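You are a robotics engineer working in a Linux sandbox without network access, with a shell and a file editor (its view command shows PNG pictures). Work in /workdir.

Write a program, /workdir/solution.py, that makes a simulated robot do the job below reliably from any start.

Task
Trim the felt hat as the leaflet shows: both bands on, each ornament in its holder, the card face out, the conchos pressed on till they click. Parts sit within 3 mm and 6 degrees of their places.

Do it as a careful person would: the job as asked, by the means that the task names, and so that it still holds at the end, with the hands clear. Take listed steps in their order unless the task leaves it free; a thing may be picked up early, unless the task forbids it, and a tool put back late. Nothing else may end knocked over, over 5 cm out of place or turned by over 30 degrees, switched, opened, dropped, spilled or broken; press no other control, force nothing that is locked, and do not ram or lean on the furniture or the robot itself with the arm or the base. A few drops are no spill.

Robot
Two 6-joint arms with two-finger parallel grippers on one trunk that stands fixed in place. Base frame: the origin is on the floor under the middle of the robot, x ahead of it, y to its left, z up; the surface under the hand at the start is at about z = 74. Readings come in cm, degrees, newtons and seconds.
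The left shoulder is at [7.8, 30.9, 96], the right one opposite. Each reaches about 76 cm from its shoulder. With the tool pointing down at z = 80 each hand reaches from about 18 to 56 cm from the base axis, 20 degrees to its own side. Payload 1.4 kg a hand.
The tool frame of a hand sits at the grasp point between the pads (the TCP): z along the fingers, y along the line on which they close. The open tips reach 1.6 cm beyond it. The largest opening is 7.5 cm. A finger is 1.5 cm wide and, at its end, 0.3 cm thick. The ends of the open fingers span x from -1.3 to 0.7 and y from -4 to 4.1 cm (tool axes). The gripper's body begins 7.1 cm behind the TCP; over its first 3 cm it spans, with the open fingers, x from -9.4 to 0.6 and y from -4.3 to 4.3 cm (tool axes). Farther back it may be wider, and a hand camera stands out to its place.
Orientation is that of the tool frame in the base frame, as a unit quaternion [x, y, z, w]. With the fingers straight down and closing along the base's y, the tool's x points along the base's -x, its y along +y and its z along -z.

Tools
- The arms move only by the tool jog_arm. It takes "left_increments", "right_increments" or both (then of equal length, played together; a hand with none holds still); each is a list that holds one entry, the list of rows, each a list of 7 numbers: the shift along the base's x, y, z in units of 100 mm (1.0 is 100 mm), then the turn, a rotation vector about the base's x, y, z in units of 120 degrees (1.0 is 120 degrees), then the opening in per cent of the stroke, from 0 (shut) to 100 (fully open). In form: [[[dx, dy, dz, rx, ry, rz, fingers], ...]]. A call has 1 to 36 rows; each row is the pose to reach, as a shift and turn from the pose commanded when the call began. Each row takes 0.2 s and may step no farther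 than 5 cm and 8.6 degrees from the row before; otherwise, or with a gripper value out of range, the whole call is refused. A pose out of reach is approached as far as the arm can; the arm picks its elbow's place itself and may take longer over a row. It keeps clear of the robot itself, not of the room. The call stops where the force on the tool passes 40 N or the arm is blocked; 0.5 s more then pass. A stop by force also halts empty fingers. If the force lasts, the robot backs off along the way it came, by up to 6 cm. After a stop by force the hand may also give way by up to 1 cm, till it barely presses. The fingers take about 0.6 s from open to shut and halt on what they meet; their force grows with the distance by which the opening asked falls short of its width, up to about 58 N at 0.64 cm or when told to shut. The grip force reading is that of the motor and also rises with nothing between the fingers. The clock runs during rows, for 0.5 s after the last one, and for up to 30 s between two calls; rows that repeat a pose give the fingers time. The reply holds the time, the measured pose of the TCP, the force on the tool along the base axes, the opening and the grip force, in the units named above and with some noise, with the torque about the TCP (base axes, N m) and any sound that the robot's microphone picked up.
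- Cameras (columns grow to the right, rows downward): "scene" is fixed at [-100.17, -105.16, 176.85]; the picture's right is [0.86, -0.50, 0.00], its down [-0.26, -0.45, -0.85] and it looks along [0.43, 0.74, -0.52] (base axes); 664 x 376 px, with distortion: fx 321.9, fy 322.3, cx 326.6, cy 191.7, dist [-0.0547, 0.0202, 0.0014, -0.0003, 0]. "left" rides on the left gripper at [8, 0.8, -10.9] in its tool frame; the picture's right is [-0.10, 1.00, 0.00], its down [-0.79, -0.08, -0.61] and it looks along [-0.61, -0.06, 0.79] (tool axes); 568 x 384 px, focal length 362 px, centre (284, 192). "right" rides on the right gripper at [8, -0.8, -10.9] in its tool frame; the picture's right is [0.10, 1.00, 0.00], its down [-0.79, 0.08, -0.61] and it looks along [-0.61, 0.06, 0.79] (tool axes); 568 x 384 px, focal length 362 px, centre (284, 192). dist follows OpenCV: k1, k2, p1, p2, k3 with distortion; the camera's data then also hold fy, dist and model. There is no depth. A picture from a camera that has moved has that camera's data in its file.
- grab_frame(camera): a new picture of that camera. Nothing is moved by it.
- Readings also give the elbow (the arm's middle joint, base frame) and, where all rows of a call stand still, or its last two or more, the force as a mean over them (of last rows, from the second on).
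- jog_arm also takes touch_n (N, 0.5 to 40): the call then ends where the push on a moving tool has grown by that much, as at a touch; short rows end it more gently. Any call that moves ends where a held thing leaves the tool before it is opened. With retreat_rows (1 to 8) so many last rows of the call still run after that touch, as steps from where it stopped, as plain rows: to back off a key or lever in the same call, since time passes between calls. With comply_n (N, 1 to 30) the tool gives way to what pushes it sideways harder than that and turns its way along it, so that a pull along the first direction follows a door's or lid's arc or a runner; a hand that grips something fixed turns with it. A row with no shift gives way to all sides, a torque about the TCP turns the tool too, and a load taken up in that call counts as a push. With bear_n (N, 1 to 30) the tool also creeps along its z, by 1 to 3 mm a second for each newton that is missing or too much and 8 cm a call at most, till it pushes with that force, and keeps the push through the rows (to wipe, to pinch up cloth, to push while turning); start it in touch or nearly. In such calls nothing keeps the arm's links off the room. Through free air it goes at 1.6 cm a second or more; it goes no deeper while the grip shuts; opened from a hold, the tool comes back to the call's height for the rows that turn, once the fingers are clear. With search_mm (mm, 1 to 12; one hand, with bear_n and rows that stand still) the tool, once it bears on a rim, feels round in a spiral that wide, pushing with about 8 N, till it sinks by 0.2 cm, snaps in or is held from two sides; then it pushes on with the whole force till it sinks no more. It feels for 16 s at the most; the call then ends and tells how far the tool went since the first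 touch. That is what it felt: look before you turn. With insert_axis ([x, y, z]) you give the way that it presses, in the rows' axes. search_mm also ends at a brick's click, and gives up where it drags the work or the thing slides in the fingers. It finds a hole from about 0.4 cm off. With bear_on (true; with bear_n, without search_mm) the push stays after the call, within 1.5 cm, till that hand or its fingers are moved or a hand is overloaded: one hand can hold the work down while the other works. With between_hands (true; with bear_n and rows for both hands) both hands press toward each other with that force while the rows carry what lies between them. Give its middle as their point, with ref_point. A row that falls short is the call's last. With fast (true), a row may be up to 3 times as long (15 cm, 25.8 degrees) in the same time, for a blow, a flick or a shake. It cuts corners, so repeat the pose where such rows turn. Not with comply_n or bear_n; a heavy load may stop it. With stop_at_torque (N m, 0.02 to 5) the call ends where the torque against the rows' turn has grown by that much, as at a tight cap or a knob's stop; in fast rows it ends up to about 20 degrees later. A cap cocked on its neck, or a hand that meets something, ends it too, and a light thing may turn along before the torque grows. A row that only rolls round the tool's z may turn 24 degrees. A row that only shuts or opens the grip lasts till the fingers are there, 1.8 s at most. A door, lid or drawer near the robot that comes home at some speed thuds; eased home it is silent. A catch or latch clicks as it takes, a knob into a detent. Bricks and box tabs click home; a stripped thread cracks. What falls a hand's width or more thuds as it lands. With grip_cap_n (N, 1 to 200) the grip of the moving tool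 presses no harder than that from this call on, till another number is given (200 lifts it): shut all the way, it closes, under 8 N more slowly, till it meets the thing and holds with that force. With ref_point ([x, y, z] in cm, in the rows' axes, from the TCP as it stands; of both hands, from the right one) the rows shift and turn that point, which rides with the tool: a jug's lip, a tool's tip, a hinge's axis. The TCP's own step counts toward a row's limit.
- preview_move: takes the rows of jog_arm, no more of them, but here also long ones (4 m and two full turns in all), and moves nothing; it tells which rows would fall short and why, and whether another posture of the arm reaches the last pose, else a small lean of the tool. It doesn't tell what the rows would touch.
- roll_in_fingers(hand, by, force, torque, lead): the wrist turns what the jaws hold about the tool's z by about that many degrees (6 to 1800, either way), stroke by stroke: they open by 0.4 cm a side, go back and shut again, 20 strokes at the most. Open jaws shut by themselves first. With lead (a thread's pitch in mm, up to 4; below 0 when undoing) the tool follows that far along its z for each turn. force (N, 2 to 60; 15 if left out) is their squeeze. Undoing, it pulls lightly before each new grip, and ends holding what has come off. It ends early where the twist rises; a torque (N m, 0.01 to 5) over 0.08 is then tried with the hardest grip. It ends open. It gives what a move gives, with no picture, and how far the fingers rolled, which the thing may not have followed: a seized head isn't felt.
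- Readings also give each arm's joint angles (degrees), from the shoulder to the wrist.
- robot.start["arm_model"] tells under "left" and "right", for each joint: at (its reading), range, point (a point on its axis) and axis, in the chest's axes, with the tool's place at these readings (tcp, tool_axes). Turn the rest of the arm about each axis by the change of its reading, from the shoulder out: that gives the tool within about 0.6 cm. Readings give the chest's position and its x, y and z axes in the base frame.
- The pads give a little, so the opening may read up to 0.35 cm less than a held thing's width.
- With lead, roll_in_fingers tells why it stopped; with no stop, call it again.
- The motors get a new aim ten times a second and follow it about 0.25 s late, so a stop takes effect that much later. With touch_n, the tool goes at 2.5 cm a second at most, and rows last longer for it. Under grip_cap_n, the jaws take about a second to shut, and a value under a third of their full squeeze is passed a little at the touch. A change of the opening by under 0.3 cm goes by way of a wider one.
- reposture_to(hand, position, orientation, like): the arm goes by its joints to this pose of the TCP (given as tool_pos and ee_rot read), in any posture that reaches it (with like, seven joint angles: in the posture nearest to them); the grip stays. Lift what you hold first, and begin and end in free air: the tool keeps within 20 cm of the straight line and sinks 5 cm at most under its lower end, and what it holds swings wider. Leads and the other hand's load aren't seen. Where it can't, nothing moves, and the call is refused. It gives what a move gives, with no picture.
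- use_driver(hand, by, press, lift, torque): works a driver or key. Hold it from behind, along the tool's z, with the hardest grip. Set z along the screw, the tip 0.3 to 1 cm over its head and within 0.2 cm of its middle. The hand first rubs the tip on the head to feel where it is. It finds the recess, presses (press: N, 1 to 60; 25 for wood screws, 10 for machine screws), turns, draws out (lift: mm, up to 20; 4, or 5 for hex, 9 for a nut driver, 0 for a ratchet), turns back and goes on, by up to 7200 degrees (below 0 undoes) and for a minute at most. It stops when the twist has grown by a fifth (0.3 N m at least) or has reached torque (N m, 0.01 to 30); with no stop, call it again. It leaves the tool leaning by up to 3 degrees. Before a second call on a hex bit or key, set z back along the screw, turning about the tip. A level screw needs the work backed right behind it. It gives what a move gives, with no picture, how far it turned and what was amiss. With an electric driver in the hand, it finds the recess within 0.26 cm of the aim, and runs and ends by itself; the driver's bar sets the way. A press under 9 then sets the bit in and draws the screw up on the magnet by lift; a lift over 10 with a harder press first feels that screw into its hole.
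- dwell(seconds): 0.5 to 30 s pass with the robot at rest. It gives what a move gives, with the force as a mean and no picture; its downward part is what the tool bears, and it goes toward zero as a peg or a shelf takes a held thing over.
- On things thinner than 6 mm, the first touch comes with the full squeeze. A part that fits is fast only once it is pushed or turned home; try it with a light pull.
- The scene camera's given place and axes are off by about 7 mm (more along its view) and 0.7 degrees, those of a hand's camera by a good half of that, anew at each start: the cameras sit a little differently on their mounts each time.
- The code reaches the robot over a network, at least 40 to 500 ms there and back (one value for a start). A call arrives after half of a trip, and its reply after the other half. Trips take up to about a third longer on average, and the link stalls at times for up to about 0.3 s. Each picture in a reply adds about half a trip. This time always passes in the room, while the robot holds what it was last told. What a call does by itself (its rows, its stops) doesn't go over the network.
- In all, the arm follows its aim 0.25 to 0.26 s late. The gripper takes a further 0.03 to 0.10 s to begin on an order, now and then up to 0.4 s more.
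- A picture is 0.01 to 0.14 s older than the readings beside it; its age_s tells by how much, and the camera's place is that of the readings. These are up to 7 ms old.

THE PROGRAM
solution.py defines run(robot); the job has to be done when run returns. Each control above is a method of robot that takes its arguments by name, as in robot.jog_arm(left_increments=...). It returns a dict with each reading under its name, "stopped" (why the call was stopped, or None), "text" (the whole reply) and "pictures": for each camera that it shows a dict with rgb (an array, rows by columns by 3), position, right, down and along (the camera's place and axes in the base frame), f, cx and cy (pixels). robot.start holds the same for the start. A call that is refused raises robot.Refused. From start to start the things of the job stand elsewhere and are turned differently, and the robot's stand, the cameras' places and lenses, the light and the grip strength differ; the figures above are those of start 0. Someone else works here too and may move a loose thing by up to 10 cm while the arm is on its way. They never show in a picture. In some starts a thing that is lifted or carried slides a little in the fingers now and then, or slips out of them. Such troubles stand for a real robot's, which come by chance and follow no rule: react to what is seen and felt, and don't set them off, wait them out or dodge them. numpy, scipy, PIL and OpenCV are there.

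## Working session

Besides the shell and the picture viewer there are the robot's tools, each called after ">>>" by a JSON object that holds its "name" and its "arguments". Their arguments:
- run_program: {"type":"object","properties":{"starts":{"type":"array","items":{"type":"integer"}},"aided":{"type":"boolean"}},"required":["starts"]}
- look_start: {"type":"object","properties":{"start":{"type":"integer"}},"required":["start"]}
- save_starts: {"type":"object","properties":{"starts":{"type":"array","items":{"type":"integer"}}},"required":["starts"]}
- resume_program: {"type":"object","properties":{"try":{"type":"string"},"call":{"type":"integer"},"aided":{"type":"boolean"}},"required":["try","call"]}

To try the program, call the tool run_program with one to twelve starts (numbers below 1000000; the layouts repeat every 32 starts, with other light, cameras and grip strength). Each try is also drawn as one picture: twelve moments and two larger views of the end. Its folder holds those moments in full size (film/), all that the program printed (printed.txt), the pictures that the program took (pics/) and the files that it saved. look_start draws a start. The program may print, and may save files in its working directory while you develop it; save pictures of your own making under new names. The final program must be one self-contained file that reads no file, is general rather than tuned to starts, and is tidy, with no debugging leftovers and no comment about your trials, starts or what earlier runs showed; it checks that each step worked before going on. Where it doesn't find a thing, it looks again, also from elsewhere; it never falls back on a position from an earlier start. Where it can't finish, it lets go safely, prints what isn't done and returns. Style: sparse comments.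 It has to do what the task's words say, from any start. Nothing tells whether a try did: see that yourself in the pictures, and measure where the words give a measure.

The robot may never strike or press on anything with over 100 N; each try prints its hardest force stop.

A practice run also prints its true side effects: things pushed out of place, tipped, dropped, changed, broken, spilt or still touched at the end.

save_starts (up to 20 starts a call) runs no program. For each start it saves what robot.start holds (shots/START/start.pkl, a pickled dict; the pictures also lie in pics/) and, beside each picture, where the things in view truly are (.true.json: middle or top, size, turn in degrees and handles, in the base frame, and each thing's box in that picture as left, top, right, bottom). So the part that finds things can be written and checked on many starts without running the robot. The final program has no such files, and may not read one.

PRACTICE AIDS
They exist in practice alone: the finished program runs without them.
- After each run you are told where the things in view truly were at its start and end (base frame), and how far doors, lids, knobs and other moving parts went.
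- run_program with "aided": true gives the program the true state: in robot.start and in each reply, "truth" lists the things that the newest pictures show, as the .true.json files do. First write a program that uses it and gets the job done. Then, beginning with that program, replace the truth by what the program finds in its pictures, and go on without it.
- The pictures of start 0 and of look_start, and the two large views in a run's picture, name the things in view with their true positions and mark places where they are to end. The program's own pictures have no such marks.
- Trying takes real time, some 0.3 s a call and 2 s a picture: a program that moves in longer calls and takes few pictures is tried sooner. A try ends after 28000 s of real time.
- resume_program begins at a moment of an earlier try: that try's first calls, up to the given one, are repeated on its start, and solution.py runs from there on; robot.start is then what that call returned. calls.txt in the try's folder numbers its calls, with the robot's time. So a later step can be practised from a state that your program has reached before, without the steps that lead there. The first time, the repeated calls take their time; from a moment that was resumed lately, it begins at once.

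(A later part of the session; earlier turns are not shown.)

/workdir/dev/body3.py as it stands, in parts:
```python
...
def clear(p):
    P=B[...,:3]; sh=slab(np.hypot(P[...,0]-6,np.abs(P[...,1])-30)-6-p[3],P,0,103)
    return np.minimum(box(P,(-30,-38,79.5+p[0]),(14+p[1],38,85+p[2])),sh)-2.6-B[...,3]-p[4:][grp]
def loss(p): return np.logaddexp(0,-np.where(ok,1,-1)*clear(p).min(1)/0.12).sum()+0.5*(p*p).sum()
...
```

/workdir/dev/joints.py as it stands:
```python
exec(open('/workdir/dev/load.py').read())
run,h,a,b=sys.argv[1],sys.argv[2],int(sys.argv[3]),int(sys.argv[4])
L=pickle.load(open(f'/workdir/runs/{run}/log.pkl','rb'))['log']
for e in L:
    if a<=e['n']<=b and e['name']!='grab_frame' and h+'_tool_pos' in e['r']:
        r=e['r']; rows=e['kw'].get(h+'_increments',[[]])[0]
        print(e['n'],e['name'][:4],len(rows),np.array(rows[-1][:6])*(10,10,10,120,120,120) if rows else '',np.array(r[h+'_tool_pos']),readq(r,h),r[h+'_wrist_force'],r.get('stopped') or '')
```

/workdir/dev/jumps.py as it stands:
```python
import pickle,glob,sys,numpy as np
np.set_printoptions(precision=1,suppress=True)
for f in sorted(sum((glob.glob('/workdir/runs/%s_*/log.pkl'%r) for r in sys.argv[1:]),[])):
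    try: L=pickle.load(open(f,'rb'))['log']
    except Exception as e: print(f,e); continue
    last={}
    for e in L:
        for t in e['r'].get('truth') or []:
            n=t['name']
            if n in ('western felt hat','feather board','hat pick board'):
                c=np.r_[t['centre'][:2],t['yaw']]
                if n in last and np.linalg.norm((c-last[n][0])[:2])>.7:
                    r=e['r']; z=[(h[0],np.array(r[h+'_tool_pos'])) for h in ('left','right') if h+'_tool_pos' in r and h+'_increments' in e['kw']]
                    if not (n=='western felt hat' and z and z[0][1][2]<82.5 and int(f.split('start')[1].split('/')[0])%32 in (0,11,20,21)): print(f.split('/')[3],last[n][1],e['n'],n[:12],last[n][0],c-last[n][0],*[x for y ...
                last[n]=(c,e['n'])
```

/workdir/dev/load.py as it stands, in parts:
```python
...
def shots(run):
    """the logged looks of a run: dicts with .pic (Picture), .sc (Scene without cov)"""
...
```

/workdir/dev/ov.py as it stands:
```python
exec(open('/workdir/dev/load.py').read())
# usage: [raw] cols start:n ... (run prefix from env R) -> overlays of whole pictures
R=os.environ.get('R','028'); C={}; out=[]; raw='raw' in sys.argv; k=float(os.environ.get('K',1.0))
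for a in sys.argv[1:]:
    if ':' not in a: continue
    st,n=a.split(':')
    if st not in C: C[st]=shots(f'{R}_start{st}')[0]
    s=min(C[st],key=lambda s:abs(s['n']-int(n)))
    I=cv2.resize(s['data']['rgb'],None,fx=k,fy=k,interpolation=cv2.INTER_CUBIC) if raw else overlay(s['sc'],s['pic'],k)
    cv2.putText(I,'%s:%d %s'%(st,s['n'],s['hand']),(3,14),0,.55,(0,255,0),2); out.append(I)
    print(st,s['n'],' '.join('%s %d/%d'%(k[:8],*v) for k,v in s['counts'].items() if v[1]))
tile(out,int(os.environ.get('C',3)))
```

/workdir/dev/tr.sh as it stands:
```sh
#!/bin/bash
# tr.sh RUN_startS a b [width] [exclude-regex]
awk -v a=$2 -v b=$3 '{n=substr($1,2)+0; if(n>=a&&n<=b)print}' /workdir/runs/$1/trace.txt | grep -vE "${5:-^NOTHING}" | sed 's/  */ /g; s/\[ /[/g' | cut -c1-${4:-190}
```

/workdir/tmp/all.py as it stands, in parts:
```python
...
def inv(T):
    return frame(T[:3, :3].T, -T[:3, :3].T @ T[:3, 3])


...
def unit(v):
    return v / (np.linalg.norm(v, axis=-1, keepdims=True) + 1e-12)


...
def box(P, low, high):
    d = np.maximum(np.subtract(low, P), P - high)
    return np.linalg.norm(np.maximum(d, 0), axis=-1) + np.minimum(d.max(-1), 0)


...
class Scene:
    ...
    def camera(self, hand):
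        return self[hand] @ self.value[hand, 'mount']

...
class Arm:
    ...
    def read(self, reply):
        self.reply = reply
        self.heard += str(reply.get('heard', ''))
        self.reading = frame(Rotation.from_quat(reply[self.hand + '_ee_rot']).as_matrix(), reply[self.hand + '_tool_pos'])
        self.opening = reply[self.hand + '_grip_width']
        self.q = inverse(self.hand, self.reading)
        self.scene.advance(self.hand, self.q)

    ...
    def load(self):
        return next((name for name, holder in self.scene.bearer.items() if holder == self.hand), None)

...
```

>>> {"name": "run_program", "arguments": {"starts": [326,329,347,320,322,323,324,327,328,330,331,334], "aided": true}}

```text
start 326: the program ran to its end; ended at 1106 s after 708 calls; force stops 0; side effects: none; picture: runs/044_start326/film.png
truly, at the start (base frame, cm): western felt hat middle [37.5, -14.0, 79.6], turned -90.0 degrees; leather hat band middle [26.0, 30.2, 76.2], turned 94.0 degrees; turquoise bead hat band middle [26.6, -44.4, 76.0], turned -92.0 degrees; barred pheasant feather middle [43.5, 19.9, 82.6], turned -91.0 degrees; teal feather middle [43.6, 8.3, 82.0], turned -91.0 degrees; red feather middle [43.7, 25.7, 81.4], turned -91.0 degrees; dried button flower middle [43.5, 14.2, 80.3], turned -91.0 degrees; heart hat pick middle [43.1, -41.9, 78.5], turned -92.0 degrees; daisy hat pick middle [42.9, -47.6, 78.6], turned -92.0 degrees; small playing card middle [43.0, -36.2, 77.8], turned -92.0 degrees; silver concho middle [61.4, 24.3, 74.5], turned -119.0 degrees; silver concho middle [40.2, 6.7, 75.3], turned -31.0 degrees; hat pick board middle [31.0, -44.6, 75.5], turned -92.0 degrees; feather board middle [31.8, 17.3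, 75.9], turned -91.0 degrees; hat trimming leaflet middle [65.6, -12.4, 87.3], turned -92.0 degrees
truly, at the end (base frame, cm): western felt hat middle [37.5, -13.9, 79.6], turned -90.0 degrees; leather hat band middle [37.0, -13.8, 75.9], turned -91.0 degrees; turquoise bead hat band middle [37.6, -13.9, 77.7], turned -90.0 degrees; barred pheasant feather middle [35.1, -3.3, 82.6], turned -109.0 degrees; teal feather middle [32.2, -5.3, 81.9], turned -104.0 degrees; red feather middle [29.8, -7.6, 81.4], turned -100.0 degrees; dried button flower middle [28.8, -10.3, 80.3], turned -96.0 degrees; star hat pick middle [29.7, -19.7, 78.7], turned -82.0 degrees; heart hat pick middle [32.0, -22.5, 78.5], turned -78.0 degrees; daisy hat pick middle [35.2, -24.3, 78.6], turned -72.0 degrees; small playing card middle [27.9, -14.2, 77.8], turned -91.0 degrees; silver concho middle [37.6, -27.7, 75.1], turned 103.0 degrees; silver concho middle [42.1, -26.7, 75.1], turned -159.0 degrees; silver concho middle [33.2, -26.8, 75.1], turned 151.0 degrees; hat pick board middle [31.1, -44.6, 75.5], turned -92.0 degrees; feather board middle [31.8, 17.3, 75.9], turned -91.0 degrees
45 147 FAILED leather band the leather band is not where it was
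not done [] 1106

start 329: the program ran to its end; ended at 1913 s after 756 calls; force stops 0; side effects: none; picture: runs/044_start329/film.png
truly, at the start (base frame, cm): western felt hat middle [39.3, -9.6, 79.6], turned -88.0 degrees; leather hat band middle [27.0, 24.2, 76.2], turned -83.0 degrees; turquoise bead hat band middle [27.9, -40.7, 76.0], turned -90.0 degrees; barred pheasant feather middle [44.2, 24.0, 82.6], turned -91.0 degrees; teal feather middle [44.3, 12.4, 82.0], turned -91.0 degrees; red feather middle [44.3, 29.8, 81.4], turned -91.0 degrees; dried button flower middle [44.2, 18.2, 80.3], turned -91.0 degrees; star hat pick middle [44.4, -49.1, 78.7], turned -89.0 degrees; heart hat pick middle [44.3, -37.5, 78.5], turned -89.0 degrees; daisy hat pick middle [44.3, -43.3, 78.6], turned -89.0 degrees; small playing card middle [44.0, -31.9, 77.8], turned -90.0 degrees; silver concho middle [44.7, 41.7, 74.5], turned -13.0 degrees; hat pick board middle [32.4, -40.7, 75.5], turned -90.0 degrees; feather board middle [32.5, 21.3, 75.9], turned -91.0 degrees
truly, at the end (base frame, cm): western felt hat middle [39.1, -9.1, 79.6], turned -87.0 degrees; leather hat band middle [38.5, -9.3, 75.9], turned -89.0 degrees; turquoise bead hat band middle [39.1, -9.3, 77.7], turned -88.0 degrees; teal feather middle [33.5, -0.9, 81.9], turned -102.0 degrees; red feather middle [31.1, -2.5, 81.4], turned -96.0 degrees; dried button flower middle [30.0, -6.0, 80.3], turned -93.0 degrees; star hat pick middle [31.4, -15.4, 78.7], turned -81.0 degrees; heart hat pick middle [33.9, -18.1, 78.5], turned -76.0 degrees; daisy hat pick middle [37.1, -19.7, 78.6], turned -70.0 degrees; small playing card middle [29.6, -9.9, 77.8], turned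 -88.0 degrees; silver concho middle [39.7, -22.9, 75.1], turned -128.0 degrees; silver concho middle [35.3, -22.2, 75.0], turned -40.0 degrees; hat pick board middle [32.3, -40.7, 75.5], turned -90.0 degrees; feather board middle [32.5, 21.3, 75.9], turned -91.0 degrees
306 668 FAILED concho 3 the concho 3 is not where it was
319 736 FAILED concho 3 the concho 3 is not where it was
333 809 FAILED concho 3 the concho 3 is not where it was
346 885 FAILED concho 3 the concho 3 is not where it was
380 1048 FAILED concho 3 the concho 3 is not where it was
702 1605 FAILED concho 3 the concho 3 is not where it was
712 1666 FAILED concho 3 there is no free way
723 1736 FAILED concho 3 the concho 3 is not where it was
737 1814 FAILED concho 3 the concho 3 is not where it was
751 1897 FAILED concho 3 the concho 3 is not where it was
not done [('concho 3', 'the concho 3 is not where it was')] 1913

start 347: the program ran to its end; ended at 1281 s after 695 calls; force stops 0; side effects: none; picture: runs/044_start347/film.png
truly, at the start (base frame, cm): western felt hat middle [42.5, -19.0, 79.6], turned -90.0 degrees; leather hat band middle [33.1, 14.3, 76.2], turned -82.0 degrees; turquoise bead hat band middle [32.6, -51.3, 76.0], turned -83.0 degrees; barred pheasant feather middle [47.9, 19.5, 82.6], turned -82.0 degrees; teal feather middle [49.7, 8.0, 82.0], turned -82.0 degrees; red feather middle [47.1, 25.2, 81.4], turned -82.0 degrees; dried button flower middle [48.7, 13.8, 80.3], turned -82.0 degrees; star hat pick middle [49.9, -57.9, 78.7], turned -83.0 degrees; heart hat pick middle [48.6, -46.4, 78.5], turned -83.0 degrees; daisy hat pick middle [49.3, -52.1, 78.6], turned -83.0 degrees; small playing card middle [47.7, -40.8, 77.8], turned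 -83.0 degrees; silver concho middle [52.8, 6.1, 75.3], turned -83.0 degrees; hat pick board middle [37.1, -50.8, 75.5], turned -83.0 degrees; feather board middle [36.7, 15.2, 75.9], turned -82.0 degrees
truly, at the end (base frame, cm): western felt hat middle [42.3, -18.5, 79.6], turned -90.0 degrees; leather hat band middle [41.8, -18.5, 75.9], turned -89.0 degrees; turquoise bead hat band middle [42.2, -18.5, 77.7], turned -90.0 degrees; barred pheasant feather middle [39.1, -7.5, 82.6], turned -108.0 degrees; teal feather middle [36.3, -9.3, 81.9], turned -102.0 degrees; red feather middle [34.1, -11.9, 81.4], turned -97.0 degrees; dried button flower middle [33.3, -15.2, 80.3], turned -94.0 degrees; star hat pick middle [34.7, -24.6, 78.7], turned -81.0 degrees; heart hat pick middle [37.1, -27.7, 78.5], turned -76.0 degrees; daisy hat pick middle [40.3, -29.0, 78.6], turned -71.0 degrees; small playing card middle [32.7, -19.3, 77.8], turned -89.0 degrees; silver concho middle [37.9, -31.4, 75.1], turned -76.0 degrees; silver concho middle [42.3, -32.3, 75.1], turned 37.0 degrees; silver concho middle [46.8, -31.4, 75.1], turned -142.0 degrees; hat pick board middle [37.1, -50.8, 75.5], turned -83.0 degrees; feather board middle [36.7, 15.1, 75.9], turned -82.0 degrees
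245 518 FAILED concho 2 a concho is out of reach
not done [] 1281

start 320: the program ran to its end; ended at 1714 s after 888 calls; force stops 0; side effects: none; picture: runs/044_start320/film.png
truly, at the start (base frame, cm): western felt hat middle [38.7, -17.4, 79.6], turned 90.0 degrees; leather hat band middle [33.8, 12.6, 76.2], turned -90.0 degrees; turquoise bead hat band middle [33.7, -48.8, 76.0], turned -88.0 degrees; barred pheasant feather middle [49.1, 15.8, 82.6], turned -90.0 degrees; teal feather middle [49.4, 4.2, 82.0], turned -90.0 degrees; red feather middle [49.2, 21.6, 81.4], turned -90.0 degrees; dried button flower middle [49.2, 10.0, 80.3], turned -90.0 degrees; star hat pick middle [50.5, -56.6, 78.7], turned -87.0 degrees; heart hat pick middle [50.0, -45.0, 78.5], turned -88.0 degrees; daisy hat pick middle [50.3, -50.8, 78.6], turned -87.0 degrees; small playing card middle [49.5, -39.4, 77.8], turned -88.0 degrees; silver concho middle [26.5, 27.3, 74.5], turned -142.0 degrees; hat pick board middle [38.2, -48.6, 75.5], turned -88.0 degrees; feather board middle [37.5, 13.0, 75.9], turned -90.0 degrees
truly, at the end (base frame, cm): western felt hat middle [38.6, -16.0, 79.6], turned -91.0 degrees; leather hat band middle [38.2, -16.2, 75.9], turned -90.0 degrees; turquoise bead hat band middle [38.6, -16.2, 77.7], turned -91.0 degrees; barred pheasant feather middle [36.1, -5.6, 82.6], turned -107.0 degrees; teal feather middle [32.9, -6.8, 81.9], turned -102.0 degrees; red feather middle [31.3, -9.8, 81.4], turned -98.0 degrees; dried button flower middle [29.6, -12.9, 80.3], turned -95.0 degrees; star hat pick middle [30.7, -22.1, 78.7], turned -84.0 degrees; heart hat pick middle [33.4, -24.9, 78.5], turned -77.0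 degrees; daisy hat pick middle [36.7, -26.6, 78.6], turned -71.0 degrees; small playing card middle [29.3, -16.7, 77.8], turned -90.0 degrees; silver concho middle [34.0, -28.8, 75.1], turned 128.0 degrees; silver concho middle [38.4, -29.8, 75.1], turned 141.0 degrees; hat pick board middle [38.0, -48.5, 75.5], turned -87.0 degrees; feather board middle [37.5, 13.0, 75.9], turned -90.0 degrees
not done [] 1713

start 322: the program ran to its end; ended at 1275 s after 684 calls; force stops 0; side effects: none; picture: runs/044_start322/film.png
truly, at the start (base frame, cm): western felt hat middle [42.5, -9.0, 79.6], turned -90.0 degrees; leather hat band middle [33.8, 21.5, 76.2], turned -92.0 degrees; turquoise bead hat band middle [31.8, -40.7, 76.0], turned -94.0 degrees; barred pheasant feather middle [49.3, 24.2, 82.6], turned -92.0 degrees; teal feather middle [49.2, 12.6, 82.0], turned -92.0 degrees; red feather middle [49.5, 30.0, 81.4], turned -92.0 degrees; dried button flower middle [49.1, 18.4, 80.3], turned -92.0 degrees; star hat pick middle [47.7, -50.2, 78.7], turned -93.0 degrees; heart hat pick middle [48.5, -38.7, 78.5], turned -94.0 degrees; daisy hat pick middle [48.1, -44.4, 78.6], turned -93.0 degrees; small playing card middle [48.5, -33.0, 77.8], turned -94.0 degrees; silver concho middle [41.4, 43.2, 74.5], turned 119.0 degrees; silver concho middle [50.6, 43.9, 74.5], turned -151.0 degrees; hat pick board middle [36.3, -41.0, 75.5], turned -94.0 degrees; feather board middle [37.5, 21.8, 75.9], turned -92.0 degrees
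truly, at the end (base frame, cm): western felt hat middle [41.2, -11.3, 79.6], turned -90.0 degrees; leather hat band middle [40.8, -11.4, 75.9], turned -89.0 degrees; turquoise bead hat band middle [41.1, -11.3, 77.7], turned -91.0 degrees; barred pheasant feather middle [38.6, -0.6, 82.6], turned -106.0 degrees; teal feather middle [35.3, -2.2, 81.9], turned -101.0 degrees; red feather middle [33.7, -5.2, 81.4], turned -97.0 degrees; dried button flower middle [32.3, -8.3, 80.3], turned -94.0 degrees; star hat pick middle [33.7, -17.5, 78.7], turned -81.0 degrees; heart hat pick middle [36.2, -20.4, 78.5], turned -76.0 degrees; daisy hat pick middle [39.4, -21.9, 78.6], turned -70.0 degrees; small playing card middle [31.8, -12.1, 77.8], turned -90.0 degrees; silver concho middle [36.7, -24.2, 75.1], turned 69.0 degrees; silver concho middle [45.6, -24.2, 75.1], turned 51.0 degrees; silver concho middle [41.2, -25.1, 75.1], turned 169.0 degrees; hat pick board middle [36.3, -40.9, 75.5], turned -94.0 degrees; feather board middle [38.7, 21.7, 75.9], turned -93.0 degrees
27 127 FAILED hat the hat is not where it was
not done [] 1274

start 323: the program ran to its end; ended at 1388 s after 787 calls; force stops 0; side effects: none; picture: runs/044_start323/film.png
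truly, at the start (base frame, cm): western felt hat middle [36.2, -14.2, 79.6], turned -90.0 degrees; leather hat band middle [27.2, 17.4, 76.2], turned -95.0 degrees; turquoise bead hat band middle [27.5, -47.3, 76.0], turned -81.0 degrees; barred pheasant feather middle [42.8, 19.3, 82.6], turned -95.0 degrees; teal feather middle [42.1, 7.7, 82.0], turned -95.0 degrees; red feather middle [43.3, 25.1, 81.4], turned -95.0 degrees; dried button flower middle [42.4, 13.5, 80.3], turned -95.0 degrees; star hat pick middle [45.1, -53.2, 78.7], turned -81.0 degrees; heart hat pick middle [43.3, -41.7, 78.5], turned -81.0 degrees; daisy hat pick middle [44.2, -47.4, 78.6], turned -81.0 degrees; small playing card middle [42.1, -36.2, 77.8], turned -81.0 degrees; silver concho middle [53.3, 19.1, 74.5], turned 161.0 degrees; silver concho middle [49.7, 8.8, 74.5], turned 60.0 degrees; feather board middle [31.0, 17.5, 75.9], turned -95.0 degrees; hat trimming leaflet middle [64.5, -13.6, 87.3], turned -87.0 degrees; hat pick board middle [32.0, -46.6, 75.5], turned -81.0 degrees
truly, at the end (base frame, cm): western felt hat middle [30.1, -14.5, 79.6], turned -90.0 degrees; leather hat band middle [29.5, -14.6, 75.9], turned -89.0 degrees; turquoise bead hat band middle [30.0, -14.4, 77.7], turned 90.0 degrees; barred pheasant feather middle [27.3, -4.6, 82.6], turned -106.0 degrees; teal feather middle [24.1, -5.4, 81.9], turned -102.0 degrees; red feather middle [22.4, -8.3, 81.4], turned -98.0 degrees; dried button flower middle [21.1, -11.4, 80.3], turned -94.0 degrees; star hat pick middle [22.4, -20.9, 78.7], turned -83.0 degrees; heart hat pick middle [24.8, -23.5, 78.5], turned -77.0 degrees; daisy hat pick middle [28.0, -25.1, 78.6], turned -71.0 degrees; small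 playing card middle [20.4, -15.2, 77.8], turned -89.0 degrees; silver concho middle [34.5, -27.4, 75.1], turned -38.0 degrees; silver concho middle [25.6, -27.4, 75.1], turned -86.0 degrees; silver concho middle [30.1, -28.3, 75.1], turned 41.0 degrees; hat pick board middle [31.9, -46.6, 75.5], turned -81.0 degrees; feather board middle [31.0, 17.5, 75.9], turned -95.0 degrees
28 124 FAILED hat the hat is not where it was
155 341 FAILED card the leather band is not where it was
164 365 FAILED card the leather band is not where it was
173 390 FAILED card the leather band is not where it was
182 417 FAILED card the leather band is not where it was
191 445 FAILED card the leather band is not where it was
330 622 FAILED concho 1 a concho does not click on
not done [('card', 'the leather band is not where it was')] 1387

start 324: the program ran to its end; ended at 1322 s after 748 calls; force stops 0; side effects: none; picture: runs/044_start324/film.png
truly, at the start (base frame, cm): western felt hat middle [38.7, -4.6, 79.6], turned -87.0 degrees; leather hat band middle [28.8, 27.6, 76.2], turned -90.0 degrees; turquoise bead hat band middle [28.3, -36.2, 76.0], turned -91.0 degrees; barred pheasant feather middle [44.1, 30.8, 82.6], turned -90.0 degrees; teal feather middle [44.4, 19.2, 82.0], turned -90.0 degrees; red feather middle [44.2, 36.6, 81.4], turned -90.0 degrees; dried button flower middle [44.2, 25.0, 80.3], turned -90.0 degrees; star hat pick middle [44.6, -45.0, 78.7], turned -91.0 degrees; heart hat pick middle [44.9, -33.5, 78.5], turned -91.0 degrees; daisy hat pick middle [44.7, -39.2, 78.6], turned -91.0 degrees; small playing card middle [44.7, -27.8, 77.8], turned -91.0 degrees; silver concho middle [38.8, 49.4, 74.5], turned 62.0 degrees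; hat pick board middle [32.8, -36.3, 75.5], turned -91.0 degrees; feather board middle [32.5, 28.0, 75.9], turned -90.0 degrees
truly, at the end (base frame, cm): western felt hat middle [38.6, -4.3, 79.6], turned -87.0 degrees; leather hat band middle [38.1, -4.5, 75.9], turned -88.0 degrees; turquoise bead hat band middle [38.7, -4.3, 77.7], turned -84.0 degrees; barred pheasant feather middle [35.7, 5.9, 82.6], turned -105.0 degrees; teal feather middle [32.6, 4.8, 81.9], turned -101.0 degrees; red feather middle [30.8, 2.1, 81.4], turned -96.0 degrees; dried button flower middle [29.5, -1.4, 80.3], turned -93.0 degrees; star hat pick middle [31.0, -10.6, 78.7], turned -81.0 degrees; heart hat pick middle [33.5, -13.5, 78.5], turned -76.0 degrees; daisy hat pick middle [36.6, -14.9, 78.6], turned -70.0 degrees; small playing card middle [28.9, -5.4, 77.8], turned -88.0 degrees; silver concho middle [43.8, -16.9, 75.2], turned -36.0 degrees; silver concho middle [34.9, -17.4, 75.1], turned -48.0 degrees; silver concho middle [39.4, -18.1, 75.1], turned -93.0 degrees; hat pick board middle [32.8, -36.3, 75.5], turned -91.0 degrees; feather board middle [32.5, 28.0, 75.9], turned -90.0 degrees
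42 152 FAILED leather band the leather band slipped out of the fingers
not done [] 1322

start 327: the program ran to its end; ended at 1247 s after 685 calls; force stops 0; side effects: none; picture: runs/044_start327/film.png
truly, at the start (base frame, cm): western felt hat middle [38.0, -7.4, 79.6], turned -90.0 degrees; leather hat band middle [28.8, 22.6, 76.2], turned -90.0 degrees; turquoise bead hat band middle [28.7, -40.0, 76.0], turned -94.0 degrees; barred pheasant feather middle [44.1, 25.8, 82.6], turned -90.0 degrees; teal feather middle [44.4, 14.2, 82.0], turned -90.0 degrees; red feather middle [44.2, 31.6, 81.4], turned -90.0 degrees; dried button flower middle [44.2, 20.0, 80.3], turned -90.0 degrees; star hat pick middle [44.4, -49.6, 78.7], turned -94.0 degrees; heart hat pick middle [45.3, -38.1, 78.5], turned -94.0 degrees; daisy hat pick middle [44.8, -43.8, 78.6], turned -94.0 degrees; small playing card middle [45.4, -32.4, 77.8], turned -94.0 degrees; silver concho middle [35.9, 44.2, 74.5], turned 46.0 degrees; silver concho middle [25.9, 39.5, 74.5], turned 126.0 degrees; feather board middle [32.5, 23.0, 75.9], turned -90.0 degrees; hat pick board middle [33.2, -40.3, 75.5], turned -94.0 degrees; hat trimming leaflet middle [66.6, -11.2, 87.3], turned -86.0 degrees
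truly, at the end (base frame, cm): western felt hat middle [34.4, -8.6, 79.6], turned -94.0 degrees; leather hat band middle [33.7, -8.7, 75.9], turned -95.0 degrees; turquoise bead hat band middle [34.3, -8.7, 77.7], turned -92.0 degrees; barred pheasant feather middle [32.8, 2.1, 82.6], turned -113.0 degrees; teal feather middle [29.4, 1.1, 81.9], turned -108.0 degrees; red feather middle [27.3, -1.9, 81.4], turned -104.0 degrees; dried button flower middle [25.8, -4.6, 80.3], turned -101.0 degrees; star hat pick middle [26.0, -14.0, 78.7], turned -87.0 degrees; heart hat pick middle [28.1, -16.9, 78.5], turned -83.0 degrees; daisy hat pick middle [31.1, -19.0, 78.6], turned -77.0 degrees; small playing card middle [24.7, -8.5, 77.8], turned -94.0 degrees; silver concho middle [33.3, -22.4, 75.1], turned 42.0 degrees; silver concho middle [37.8, -21.8, 75.1], turned 158.0 degrees; silver concho middle [29.0, -21.2, 75.1], turned 123.0 degrees; hat pick board middle [33.2, -40.3, 75.5], turned -94.0 degrees; feather board middle [32.5, 23.0, 75.9], turned -90.0 degrees
28 126 FAILED hat the hat is not where it was
54 177 FAILED leather band the leather band has slid in the fingers
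not done [] 1246

start 328: the program ran to its end; ended at 1074 s after 666 calls; force stops 0; side effects: none; picture: runs/044_start328/film.png
truly, at the start (base frame, cm): western felt hat middle [42.5, -4.0, 79.6], turned -90.0 degrees; leather hat band middle [32.8, 28.4, 76.2], turned -90.0 degrees; turquoise bead hat band middle [31.5, -35.8, 76.0], turned -86.0 degrees; barred pheasant feather middle [48.2, 31.4, 82.6], turned -90.0 degrees; teal feather middle [48.4, 19.9, 82.0], turned -90.0 degrees; red feather middle [48.3, 37.3, 81.4], turned -90.0 degrees; dried button flower middle [48.2, 25.7, 80.3], turned -90.0 degrees; star hat pick middle [48.5, -43.0, 78.7], turned -86.0 degrees; heart hat pick middle [47.6, -31.5, 78.5], turned -86.0 degrees; daisy hat pick middle [48.0, -37.3, 78.6], turned -86.0 degrees; silver concho middle [55.2, 28.0, 74.5], turned -39.0 degrees; silver concho middle [43.1, 47.4, 74.5], turned -180.0 degrees; feather board middle [36.6, 28.7, 75.9], turned -90.0 degrees; hat pick board middle [35.9, -35.4, 75.5], turned -86.0 degrees
truly, at the end (base frame, cm): western felt hat middle [42.5, -4.0, 79.6], turned -90.0 degrees; leather hat band middle [41.8, -4.1, 75.9], turned -90.0 degrees; turquoise bead hat band middle [42.4, -4.1, 77.7], turned -90.0 degrees; barred pheasant feather middle [39.7, 6.2, 82.6], turned -108.0 degrees; teal feather middle [36.8, 4.5, 82.0], turned -102.0 degrees; red feather middle [34.8, 2.0, 81.4], turned -98.0 degrees; dried button flower middle [33.5, -0.9, 80.3], turned -94.0 degrees; star hat pick middle [34.6, -10.1, 78.7], turned -82.0 degrees; heart hat pick middle [37.0, -12.9, 78.5], turned -77.0 degrees; daisy hat pick middle [40.3, -14.6, 78.6], turned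 -71.0 degrees; small playing card middle [32.7, -4.6, 77.8], turned -90.0 degrees; silver concho middle [42.5, -17.8, 75.1], turned 81.0 degrees; silver concho middle [38.1, -16.9, 75.1], turned -154.0 degrees; silver concho middle [47.0, -16.9, 75.1], turned -98.0 degrees; hat pick board middle [35.9, -35.4, 75.5], turned -86.0 degrees; feather board middle [36.6, 28.7, 75.9], turned -90.0 degrees
620 1005 FAILED pheasant the pheasant is not where it was
not done [] 1073

start 330: the program ran to its end; ended at 1162 s after 631 calls; force stops 0; side effects: none; picture: runs/044_start330/film.png
truly, at the start (base frame, cm): western felt hat middle [37.5, -9.0, 79.6], turned -90.0 degrees; leather hat band middle [26.7, 21.7, 76.2], turned -92.0 degrees; turquoise bead hat band middle [28.5, -42.1, 76.0], turned -81.0 degrees; barred pheasant feather middle [42.1, 24.4, 82.6], turned -92.0 degrees; teal feather middle [42.0, 12.8, 82.0], turned -92.0 degrees; red feather middle [42.3, 30.2, 81.4], turned -92.0 degrees; dried button flower middle [42.0, 18.6, 80.3], turned -92.0 degrees; star hat pick middle [46.1, -47.9, 78.7], turned -81.0 degrees; heart hat pick middle [44.2, -36.5, 78.5], turned -81.0 degrees; daisy hat pick middle [45.2, -42.2, 78.6], turned -81.0 degrees; small playing card middle [43.1, -31.0, 77.8], turned -81.0 degrees; silver concho middle [30.4, 42.7, 74.5], turned 129.0 degrees; silver concho middle [50.9, 22.1, 74.5], turned 83.0 degrees; hat pick board middle [32.9, -41.4, 75.5], turned -81.0 degrees; feather board middle [30.4, 22.0, 75.9], turned -92.0 degrees
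truly, at the end (base frame, cm): western felt hat middle [37.4, -8.6, 79.6], turned -90.0 degrees; leather hat band middle [36.9, -8.8, 75.9], turned -89.0 degrees; turquoise bead hat band middle [37.4, -8.6, 77.7], turned -90.0 degrees; barred pheasant feather middle [34.9, 1.5, 82.6], turned -105.0 degrees; teal feather middle [31.6, 0.5, 81.9], turned -103.0 degrees; red feather middle [29.8, -2.4, 81.4], turned -98.0 degrees; dried button flower middle [28.4, -5.6, 80.3], turned -93.0 degrees; star hat pick middle [29.7, -14.9, 78.7], turned -81.0 degrees; heart hat pick middle [32.1, -17.6, 78.5], turned -73.0 degrees; daisy hat pick middle [35.3, -19.3, 78.6], turned -71.0 degrees; small playing card middle [27.7, -9.5, 77.8], turned -89.0 degrees; silver concho middle [41.9, -21.5, 75.1], turned 90.0 degrees; silver concho middle [33.0, -21.5, 75.1], turned 98.0 degrees; silver concho middle [37.5, -22.4, 75.1], turned -76.0 degrees; hat pick board middle [32.9, -41.4, 75.5], turned -81.0 degrees; feather board middle [30.3, 22.0, 75.9], turned -92.0 degrees
not done [] 1161

start 331: the program ran to its end; ended at 1262 s after 797 calls; force stops 0; side effects: none; picture: runs/044_start331/film.png
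truly, at the start (base frame, cm): western felt hat middle [34.9, -4.8, 79.6], turned 5.0 degrees; leather hat band middle [28.8, 27.6, 76.2], turned -90.0 degrees; turquoise bead hat band middle [25.0, -35.1, 76.0], turned -91.0 degrees; barred pheasant feather middle [44.1, 30.8, 82.6], turned -90.0 degrees; teal feather middle [44.4, 19.2, 82.0], turned -90.0 degrees; red feather middle [44.2, 36.6, 81.4], turned -90.0 degrees; star hat pick middle [41.3, -43.8, 78.7], turned -90.0 degrees; heart hat pick middle [41.4, -32.2, 78.5], turned -90.0 degrees; daisy hat pick middle [41.3, -38.0, 78.6], turned -90.0 degrees; small playing card middle [41.2, -26.6, 77.8], turned -91.0 degrees; silver concho middle [42.7, 44.4, 74.5], turned -31.0 degrees; hat pick board middle [29.5, -35.2, 75.5], turned -91.0 degrees; feather board middle [32.5, 28.0, 75.9], turned -90.0 degrees
truly, at the end (base frame, cm): western felt hat middle [34.6, -4.3, 79.6], turned -86.0 degrees; leather hat band middle [34.0, -4.4, 75.9], turned -86.0 degrees; turquoise bead hat band middle [34.6, -4.3, 77.7], turned -83.0 degrees; barred pheasant feather middle [31.3, 5.9, 82.6], turned -103.0 degrees; teal feather middle [28.1, 4.5, 81.9], turned -99.0 degrees; red feather middle [26.6, 1.5, 81.4], turned -94.0 degrees; dried button flower middle [25.2, -1.7, 80.3], turned -91.0 degrees; star hat pick middle [27.2, -10.9, 78.7], turned -78.0 degrees; heart hat pick middle [29.6, -13.5, 78.5], turned -73.0 degrees; daisy hat pick middle [33.1, -15.0, 78.6], turned -68.0 degrees; small playing card middle [24.9, -5.7, 77.8], turned -86.0 degrees; silver concho middle [31.0, -17.4, 75.1], turned 139.0 degrees; silver concho middle [35.5, -18.0, 75.1], turned -56.0 degrees; silver concho middle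 [39.9, -16.9, 75.0], turned -166.0 degrees; hat pick board middle [29.5, -35.2, 75.5], turned -91.0 degrees; feather board middle [32.5, 28.0, 75.9], turned -90.0 degrees
306 524 FAILED concho 1 the concho 1 is not where it was
not done [] 1261

start 334: the program ran to its end; ended at 1112 s after 704 calls; force stops 0; side effects: none; picture: runs/044_start334/film.png
truly, at the start (base frame, cm): western felt hat middle [35.6, -9.5, 79.6], turned -91.0 degrees; leather hat band middle [28.3, 22.9, 76.2], turned -86.0 degrees; turquoise bead hat band middle [28.6, -41.2, 76.0], turned -86.0 degrees; barred pheasant feather middle [43.3, 27.2, 82.6], turned -86.0 degrees; teal feather middle [44.5, 15.7, 82.0], turned -86.0 degrees; red feather middle [42.9, 33.0, 81.4], turned -86.0 degrees; dried button flower middle [43.8, 21.5, 80.3], turned -86.0 degrees; star hat pick middle [45.5, -48.6, 78.7], turned -86.0 degrees; heart hat pick middle [44.8, -37.1, 78.5], turned -86.0 degrees; daisy hat pick middle [45.2, -42.8, 78.6], turned -86.0 degrees; small playing card middle [44.2, -31.4, 77.8], turned -86.0 degrees; silver concho middle [46.7, 33.7, 75.1], turned -65.0 degrees; silver concho middle [41.4, 12.3, 75.3], turned 98.0 degrees; silver concho middle [47.7, 27.0, 74.9], turned 66.0 degrees; feather board middle [31.9, 23.6, 75.9], turned -86.0 degrees; hat pick board middle [33.0, -40.9, 75.5], turned -86.0 degrees
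truly, at the end (base frame, cm): western felt hat middle [35.5, -9.4, 79.6], turned -92.0 degrees; leather hat band middle [34.9, -9.4, 75.9], turned -89.0 degrees; turquoise bead hat band middle [35.5, -9.5, 77.7], turned -92.0 degrees; barred pheasant feather middle [32.8, 1.0, 82.6], turned -107.0 degrees; teal feather middle [29.6, -0.1, 81.9], turned -103.0 degrees; red feather middle [27.8, -3.1, 81.4], turned -97.0 degrees; dried button flower middle [26.5, -6.2, 80.3], turned -94.0 degrees; star hat pick middle [27.8, -15.4, 78.7], turned -82.0 degrees; heart hat pick middle [30.2, -18.2, 78.5], turned -76.0 degrees; daisy hat pick middle [33.4, -19.9, 78.6], turned -71.0 degrees; small playing card middle [26.0, -9.9, 77.8], turned -91.0 degrees; silver concho middle [35.1, -23.2, 75.1], turned -177.0 degrees; silver concho middle [30.7, -22.1, 75.1], turned -164.0 degrees; silver concho middle [39.5, -22.4, 75.1], turned -12.0 degrees; hat pick board middle [32.9, -40.9, 75.5], turned -86.0 degrees; feather board middle [31.9, 23.6, 75.9], turned -86.0 degrees
150 293 FAILED card the leather band is not where it was
159 314 FAILED card the right hand cannot bring the card to its holder
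not done [('card', 'the right hand cannot bring the card to its holder')] 1112
```

```bash
cd /workdir; dev/tr.sh 044_start329 285 320 220; dev/tr.sh 044_start334 140 160 200;  dev/tr.sh 044_start323 145 165 200; python3 dev/jumps.py 044 | cut -c1-130
```

```text
[287 601s] look concho 2 leather 12/21 pick bo 0/8 hat 31/35
[287 601s] refit concho 2 (28.75 24) [0.01 0. -0.02 -0.27 0. -0.01]
[288 603s] press 0.15 [-0.05 0.04 0.25] (-4.00 0.70 2.20) ([13.81 0.12 1.3 ] 1)
[289 604s] press -0.35 [-0.02 0.1 0.09] (-2.60 -0.60 4.30) ([13.81 0.12 1.2 ] 1)
[290 605s] press -0.85 [-0.02 0.08 -0.05] (-6.40 -1.60 7.40) snap ([13.71 0.12 1.1 ] 1)
[294 610s] check concho 2 leather 11/21 pick bo 0/12 hat 40/41 concho 31/39 ([13.71 0.12 1.1 ] 0)
[294 610s] DONE concho 2
[300 626s] inspect concho 3 ((31 0)) [17.38 -8.28 74. ] ([17.6 -8.2 74.5] 0)
[300 626s] plan drag concho 3 left (9.34) [0. 3.5 0. ] 0 (-90 -18 (0 0))
[306 668s] over concho 3 concho 0/32 [17.38 -8.28 74. ] [17.49 -10.46 76.27] ([17.6 -8.2 74.5] 0)
[306 668s] FAILED concho 3 the concho 3 is not where it was
[313 689s] inspect concho 3 ((30 0)) [17.46 -8.37 74. ] ([17.6 -8.2 74.5] 0)
[313 689s] plan drag concho 3 left (9.96) [0. 3.5 0. ] 0 (-90 -18 (0 0))
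[319 736s] over concho 3 concho 0/36 [17.46 -8.37 74. ] [17.62 -10.58 76.1 ] ([17.6 -8.2 74.5] 0)
[319 736s] FAILED concho 3 the concho 3 is not where it was
[141 280s] look card leather 15/32 hat 12/18 | [0.44 -9.36 3.4 ] -2.00 1 74.80
[141 280s] square 3.72 2.50 ((34.70 -9.30 75.90) -89.00 0 (74.50 77.30)) ((35.30 -9.30 79.60) -92.00 0 (74.00 85.20))
[143 282s] look card leather 16/28 hat 14/19 | [0.34 -9.46 3.4 ] -2.00 1 74.80
[143 282s] square 2.50 1.79 ((34.80 -9.30 75.90) -89.00 0 (74.50 77.30)) ((35.30 -9.30 79.60) -92.00 0 (74.00 85.20))
[145 283s] look card leather 15/29 hat 14/19 | [0.34 -9.46 3.4 ] -2.00 1 74.80
[145 283s] square 1.79 1.63 ((34.80 -9.30 75.90) -89.00 0 (74.50 77.30)) ((35.30 -9.30 79.60) -92.00 0 (74.00 85.20))
[145 283s] release card [-0.14 -0.08 0.12 -0.69 -0.31 -2.04] | [0.34 -9.46 3.4 ] -2.00 1 74.80
[150 293s] sight card feather 26/33 leather 0/160 pick bo 24/27 card 0/45 hat 0/94 [0. 0. 0. 0. 0. 0.] | [0.34 -9.46 3.3 ] -2.00 0 74.80
[150 293s] FAILED card the leather band is not where it was | [0.34 -9.46 3.3 ] -2.00 0 74.80
[155 304s] found hat [35.5 -9.72 74. ] -92.18 | ((35.50 -9.30 79.60) -92.00 0 (74.00 85.20))
[157 311s] check feather 42/44 leather 129/185 hat 46/49
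[159 314s] sight card feather 29/35 leather 0/180 pick bo 26/27 card 20/44 hat 52/98 [-0.09 0.01 0.25 0.8 0.1 -0.18] | [0.34 -9.46 3.3 ] -2.00 0 74.80
[159 314s] FAILED card the right hand cannot bring the card to its holder | [0.34 -9.46 3.3 ] -2.00 0 74.80
[145 323s] look card leather 20/31 hat 13/20 | [-0.16 -9.35 4.6 ] 1.00 10 75.80
[145 323s] slid card [[-0.01 0.02 -0.43]
[146 324s] sink card [[0.11 0.08 -0.72]
[147 325s] sink card [[0.01 0.09 -0.92]
[148 325s] look card leather 19/30 hat 14/20 | [0.14 -9.35 3.9 ] 1.00 6 75.30
[150 328s] release card [-0.05 -0. 0.2 -0.41 -1.05 0.16] | [0.44 -9.36 3.4 ] 1.00 2 74.90
[155 341s] sight card feather 29/34 leather 0/145 pick bo 23/24 card 0/47 hat 47/62 [0. 0. 0. 0. 0. 0.] | [0.44 -9.46 3.3 ] 1.00 3 74.80
[155 341s] FAILED card the leather band is not where it was | [0.44 -9.46 3.3 ] 1.00 3 74.80
[160 354s] found hat [30.31 -14.7 74. ] -89.76 | ((30.10 -14.60 79.60) -90.00 0 (74.00 85.20))
[162 361s] check leather 124/160 hat 62/86
[164 365s] sight card feather 32/37 leather 0/148 pick bo 26/28 card 0/51 hat 52/68 [0. -0. 0.7 0. 0. 0. ] | [0.44 -9.46 3.3 ] 1.00 3 74.80
[164 365s] FAILED card the leather band is not where it was | [0.44 -9.46 3.3 ] 1.00 3 74.80
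044_start322 25 26 western felt [ 42.5  -9.  -90. ] [-1.2 -2.7  0. ] r [ 41.7 -24.2  88.6]
044_start322 322 323 feather boar [ 37.5  21.8 -92. ] [ 1.2 -0.1 -1. ] l [46.7 26.2 78.8]
044_start323 26 27 western felt [ 36.2 -14.2 -90. ] [-6.3 -0.5  0. ] r [ 35.4 -28.9  89.7]
044_start327 26 27 western felt [ 38.   -7.4 -90. ] [-5.3  0.6  0. ] r [ 36.8 -22.1  88.7]
044_start327 140 141 western felt [ 32.5  -6.6 -91. ] [ 1.1 -1.2 -2. ] r [27.9 -1.1 82.1]
044_start327 154 155 western felt [ 33.6  -7.8 -93. ] [ 0.7 -0.8 -2. ] r [28.2 -2.3 82.1]
```

```bash
cd /workdir; R=044 C=3 K=0.9 python3 dev/ov.py 329:300 329:306 334:150 334:159 323:155 323:164; python3 dev/joints.py 044_start334 right 148 150;  python3 dev/joints.py 044_start323 right 153 155; python3 dev/joints.py 044_start329 left 300 308
```

```text
329 300 feather  0/19 leather  106/129 pick boa 0/8 card 23/31 bead ban 18/29 hat 82/89 concho 3 0/35 concho 1 38/41 concho 2 40/42
329 306 concho 3 0/32
334 150 feather  26/33 flower 13/14 teal 24/25 leather  0/160 pick boa 24/27 card 0/45 bead ban 0/54 hat 0/94 leaflet 0/15
334 159 feather  29/35 flower 19/20 teal 26/27 leather  0/180 pick boa 26/27 card 20/44 bead ban 34/57 hat 52/98 leaflet 0/14
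323 155 feather  29/34 pheasant 0/8 leather  0/145 pick boa 23/24 card 0/47 bead ban 0/40 hat 47/62 leaflet 0/21
323 164 feather  32/37 pheasant 10/11 leather  0/148 pick boa 26/28 card 0/51 heart 8/10 bead ban 21/40 hat 52/68 leaflet 12/21
148 jog_ 19 [ -6.51   0.08   1.05  17.98 -22.44 -87.71] [20.42 -9.71 85.96] [ 63.57  -3.58 136.75  36.09 -25.97 -59.2 ] [1.5, 2.8, 1.2] 
149 jog_ 2 [0. 0. 0. 0. 0. 0.] [20.38 -9.66 85.96] [ 63.67  -3.59 136.75  36.12 -25.96 -59.66] [2.1, 2.4, 0.5] 
153 jog_ 31 [ -5.9    0.33   6.16   8.93  -1.9  -91.21] [ 14.73 -13.53  91.38] [ 58.61 -19.94 134.98  57.63  -9.   -59.07] [1.0, -1.4, 1.2] 
154 jog_ 2 [0. 0. 0. 0. 0. 0.] [ 14.71 -13.49  91.37] [ 58.94 -19.91 134.97  57.67  -9.32 -59.73] [1.4, -0.7, 1.7] 
301 jog_ 0  [ 24.81  43.92 101.5 ] [ 31.8   -1.3   97.59  82.21  -1.48 -32.24] [0.5, -0.6, -0.9] 
302 jog_ 2 [0. 0. 0. 0. 0. 0.] [ 24.82  43.91 101.5 ] [ 31.78  -1.3   97.58  82.21  -1.48 -32.21] [0.3, 0.7, -0.2] 
303 jog_ 33 [ -7.44 -54.1  -24.52   0.44  22.64  -1.9 ] [17.82 -9.99 77.66] [-61.76  56.6   73.85  58.72 -17.1   59.33] [-2.2, 4.8, 0.4] 
304 jog_ 1 [ 0.58 -0.77  1.96 -2.19 -1.09  1.85] [ 17.98 -10.2   77.95] [-61.6   56.37  73.55  58.82 -17.34  59.68] [1.2, -0.7, -2.6] 
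305 jog_ 1 [-0.41  0.47 -1.14  1.01 -0.01 -2.34] [ 17.83 -10.22  77.94] [-61.81  56.38  73.57  58.81 -17.34  59.43] [-0.9, 0.0, -0.6] 
307 jog_ 2 [0. 0. 0. 0. 0. 0.] [ 17.72 -10.25  77.93] [-61.97  56.36  73.62  58.69 -17.38  59.13] [-0.2, 1.4, -1.0] 
308 jog_ 8 [ 0.38 -0.38  6.32 -1.32 -0.72  0.75] [ 17.89 -10.3   83.07] [-61.85  51.49  70.23  66.77 -17.22  59.05] [0.9, 0.0, -3.1] 
```

View /workdir/tmp/a.png

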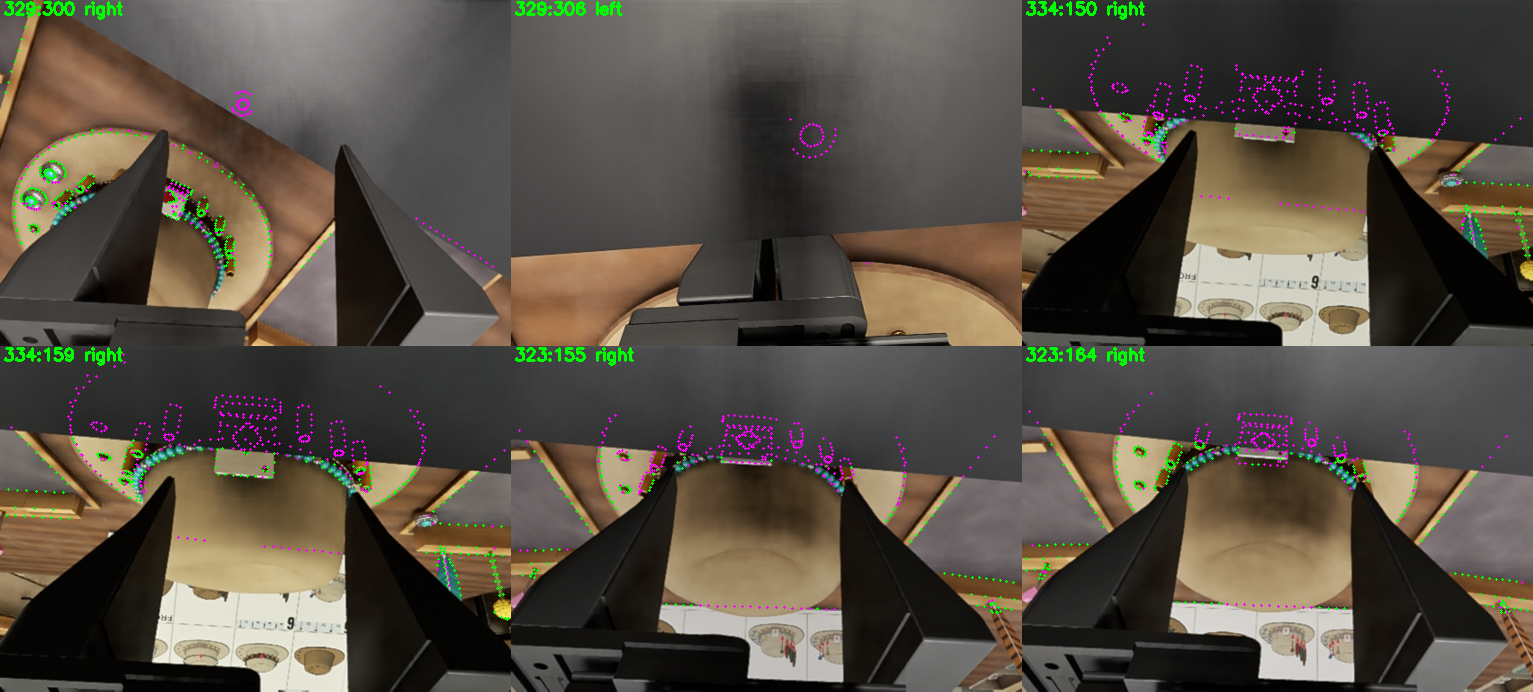

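```bash
cd /workdir; cat > dev/t8.py <<'E'
exec(open('/workdir/dev/load.py').read())
obs=[(329,300,[(60,15),(200,97),(320,168)]),(329,306,[(10,257),(250,239),(500,221)]),(334,150,[(10,106),(120,117),(400,143),(500,152)]),(334,159,[(10,86),(120,96),(400,119),(500,128)]),(323,155,[(10,87),(110,96),(420,125),(500,132)]),(323,164,[(10,85),(110,95),(420,127),(500,135)])]
A=[];b=[]
for st,n,px in obs:
    s=[s for s in shots('044_start%d'%st)[0] if s['n']==n][0]; C=inv(s['sc'].value[s['hand'],'stand'])@s['sc'].camera(s['hand']); p=s['pic']
    for u in px:
        r=C[:3,:3]@np.r_[(np.array(u)/0.9-p.centre)/p.focal,1]; nrm=unit(np.array([r[2],-r[0]])); A.append(nrm); b.append(nrm@C[[0,2],3])
    print(st,n,C[:3,3],nrm,b[-1],s['sc'].value[s['hand'],'stand'][:3,3])
x=np.linalg.lstsq(np.array(A),np.array(b),rcond=None)[0]; print(x,np.array(A)@x-b)
E
python3 dev/t8.py
```

```text
329 300 [  9.98 -11.56 108.81] [-0.97 -0.23] -34.91524145843098 [ 1.28 -0.54 -0.15]
329 306 [13.29 -9.62 90.63] [-0.86 -0.52] -58.34386952260842 [ 0.31 -0.39 -0.09]
334 150 [ 9.05 -9.49 91.15] [-0.52 -0.85] -82.48141319146121 [-0.73 -0.93  0.18]
334 159 [ 9.15 -9.84 91.82] [-0.59 -0.81] -79.70608767182411 [-0.68 -0.97  0.14]
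323 155 [  4.28 -14.88 100.82] [-0.81 -0.58] -62.37345444285127 [ 1.55 -0.62 -0.14]
323 164 [  4.64 -15.43 101.61] [-0.82 -0.57] -61.97391501747594 [ 1.68 -0.6  -0.19]
[14.72 87.45] [ 0.48  0.39  0.34  0.44  0.43  0.42  0.03  0.08  0.17  0.19  0.27  0.28  0.26  0.27 -0.88 -0.85 -0.68 -0.66 -0.24 -0.23 -0.16 -0.16]
```

```bash
cd /workdir; python3 - <<'E'
s=open('dev/body3.py').read()
s=s.replace("return np.minimum(box(P,(-30,-38,79.5+p[0]),(14+p[1],38,85+p[2])),sh)-2.6-B","return np.minimum(box(P,(-30,-38,78+3*p[0]),(15,38,87.5)),sh-1.2)-1.4-B")
open('dev/body4.py','w').write(s)
E
OMP_NUM_THREADS=1 timeout 500 python3 dev/body4.py
```

```text
bad far [('right', array([ 60.,  27., 129.,  22.,   1.,  17.]), np.float64(1.0)), ('right', array([ 61.,  34., 118.,  34.,  -2.,  16.]), np.float64(1.3)), ('right', array([ 58.,  28., 116.,  43.,   0.,   4.]), np.float64(1.9)), ('right', array([  42.,   19.,  147.,   10.,   11., -100.]), np.float64(1.0)), ('right', array([ 62.,  43., 107.,  47.,  -4.,  14.]), np.float64(1.6)), ('right', array([ 60.,  27., 129.,  22.,   1.,  17.]), np.float64(1.1)), ('right', array([ 61.,  34., 118.,  34.,  -2.,  16.]), np.float64(1.6)), ('right', array([ 62.,  43., 107.,  47.,  -4.,  14.]), np.float64(1.8)), ('right', array([ 61.,  28., 127.,  23.,   1.,  16.]), np.float64(1.0)), ('right', array([ 62.,  35., 116.,  35.,  -1.,  15.]), np.float64(1.5))]
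-1.0 0 0 | -0.8 0 0 | -0.6 0 0 | -0.4 0 0 | -0.2 0 0 | -0.0 0 0 | 0.2 0 0 | 0.4 14 12 | 0.6 54 44 | 0.8 33 25 | 1.0 72 57 | 
[ 0.57 -0.    0.   -0.23 -0.32  0.1  -0.02 -0.92 -0.   -2.35 -0.   -0.    0.54] 1690.8543767043684 63.20598371125695
-1.0 23 23 | -0.8 36 36 | -0.6 49 48 | -0.4 38 37 | -0.2 30 26 | -0.0 43 11 | 0.2 107 2 | 0.4 71 0 | 0.6 62 0 | 0.8 72 0 | 1.0 42 0 | Counter({2: 226, 8: 20, 5: 14, 1: 13, 0: 4, 3: 1, 7: 1})
0 -0.32 [60, 60, 60, 60, 60, 66, 106, 358]
1 0.1 [93, 93, 73, 62, 65, 87, 340, 2610]
2 -0.02 [449, 397, 222, 88, 96, 342, 1304, 4750]
3 -0.92 [60, 60, 60, 60, 60, 62, 96, 1219]
4 -0.0 [60, 60, 60, 60, 60, 60, 59, 214]
5 -2.35 [59, 59, 59, 59, 64, 89, 192, 917]
6 -0.0 [60, 60, 60, 60, 60, 60, 60, 60]
7 -0.0 [60, 60, 60, 60, 60, 63, 72, 139]
8 0.54 [64, 64, 61, 61, 62, 91, 234, 916]
```

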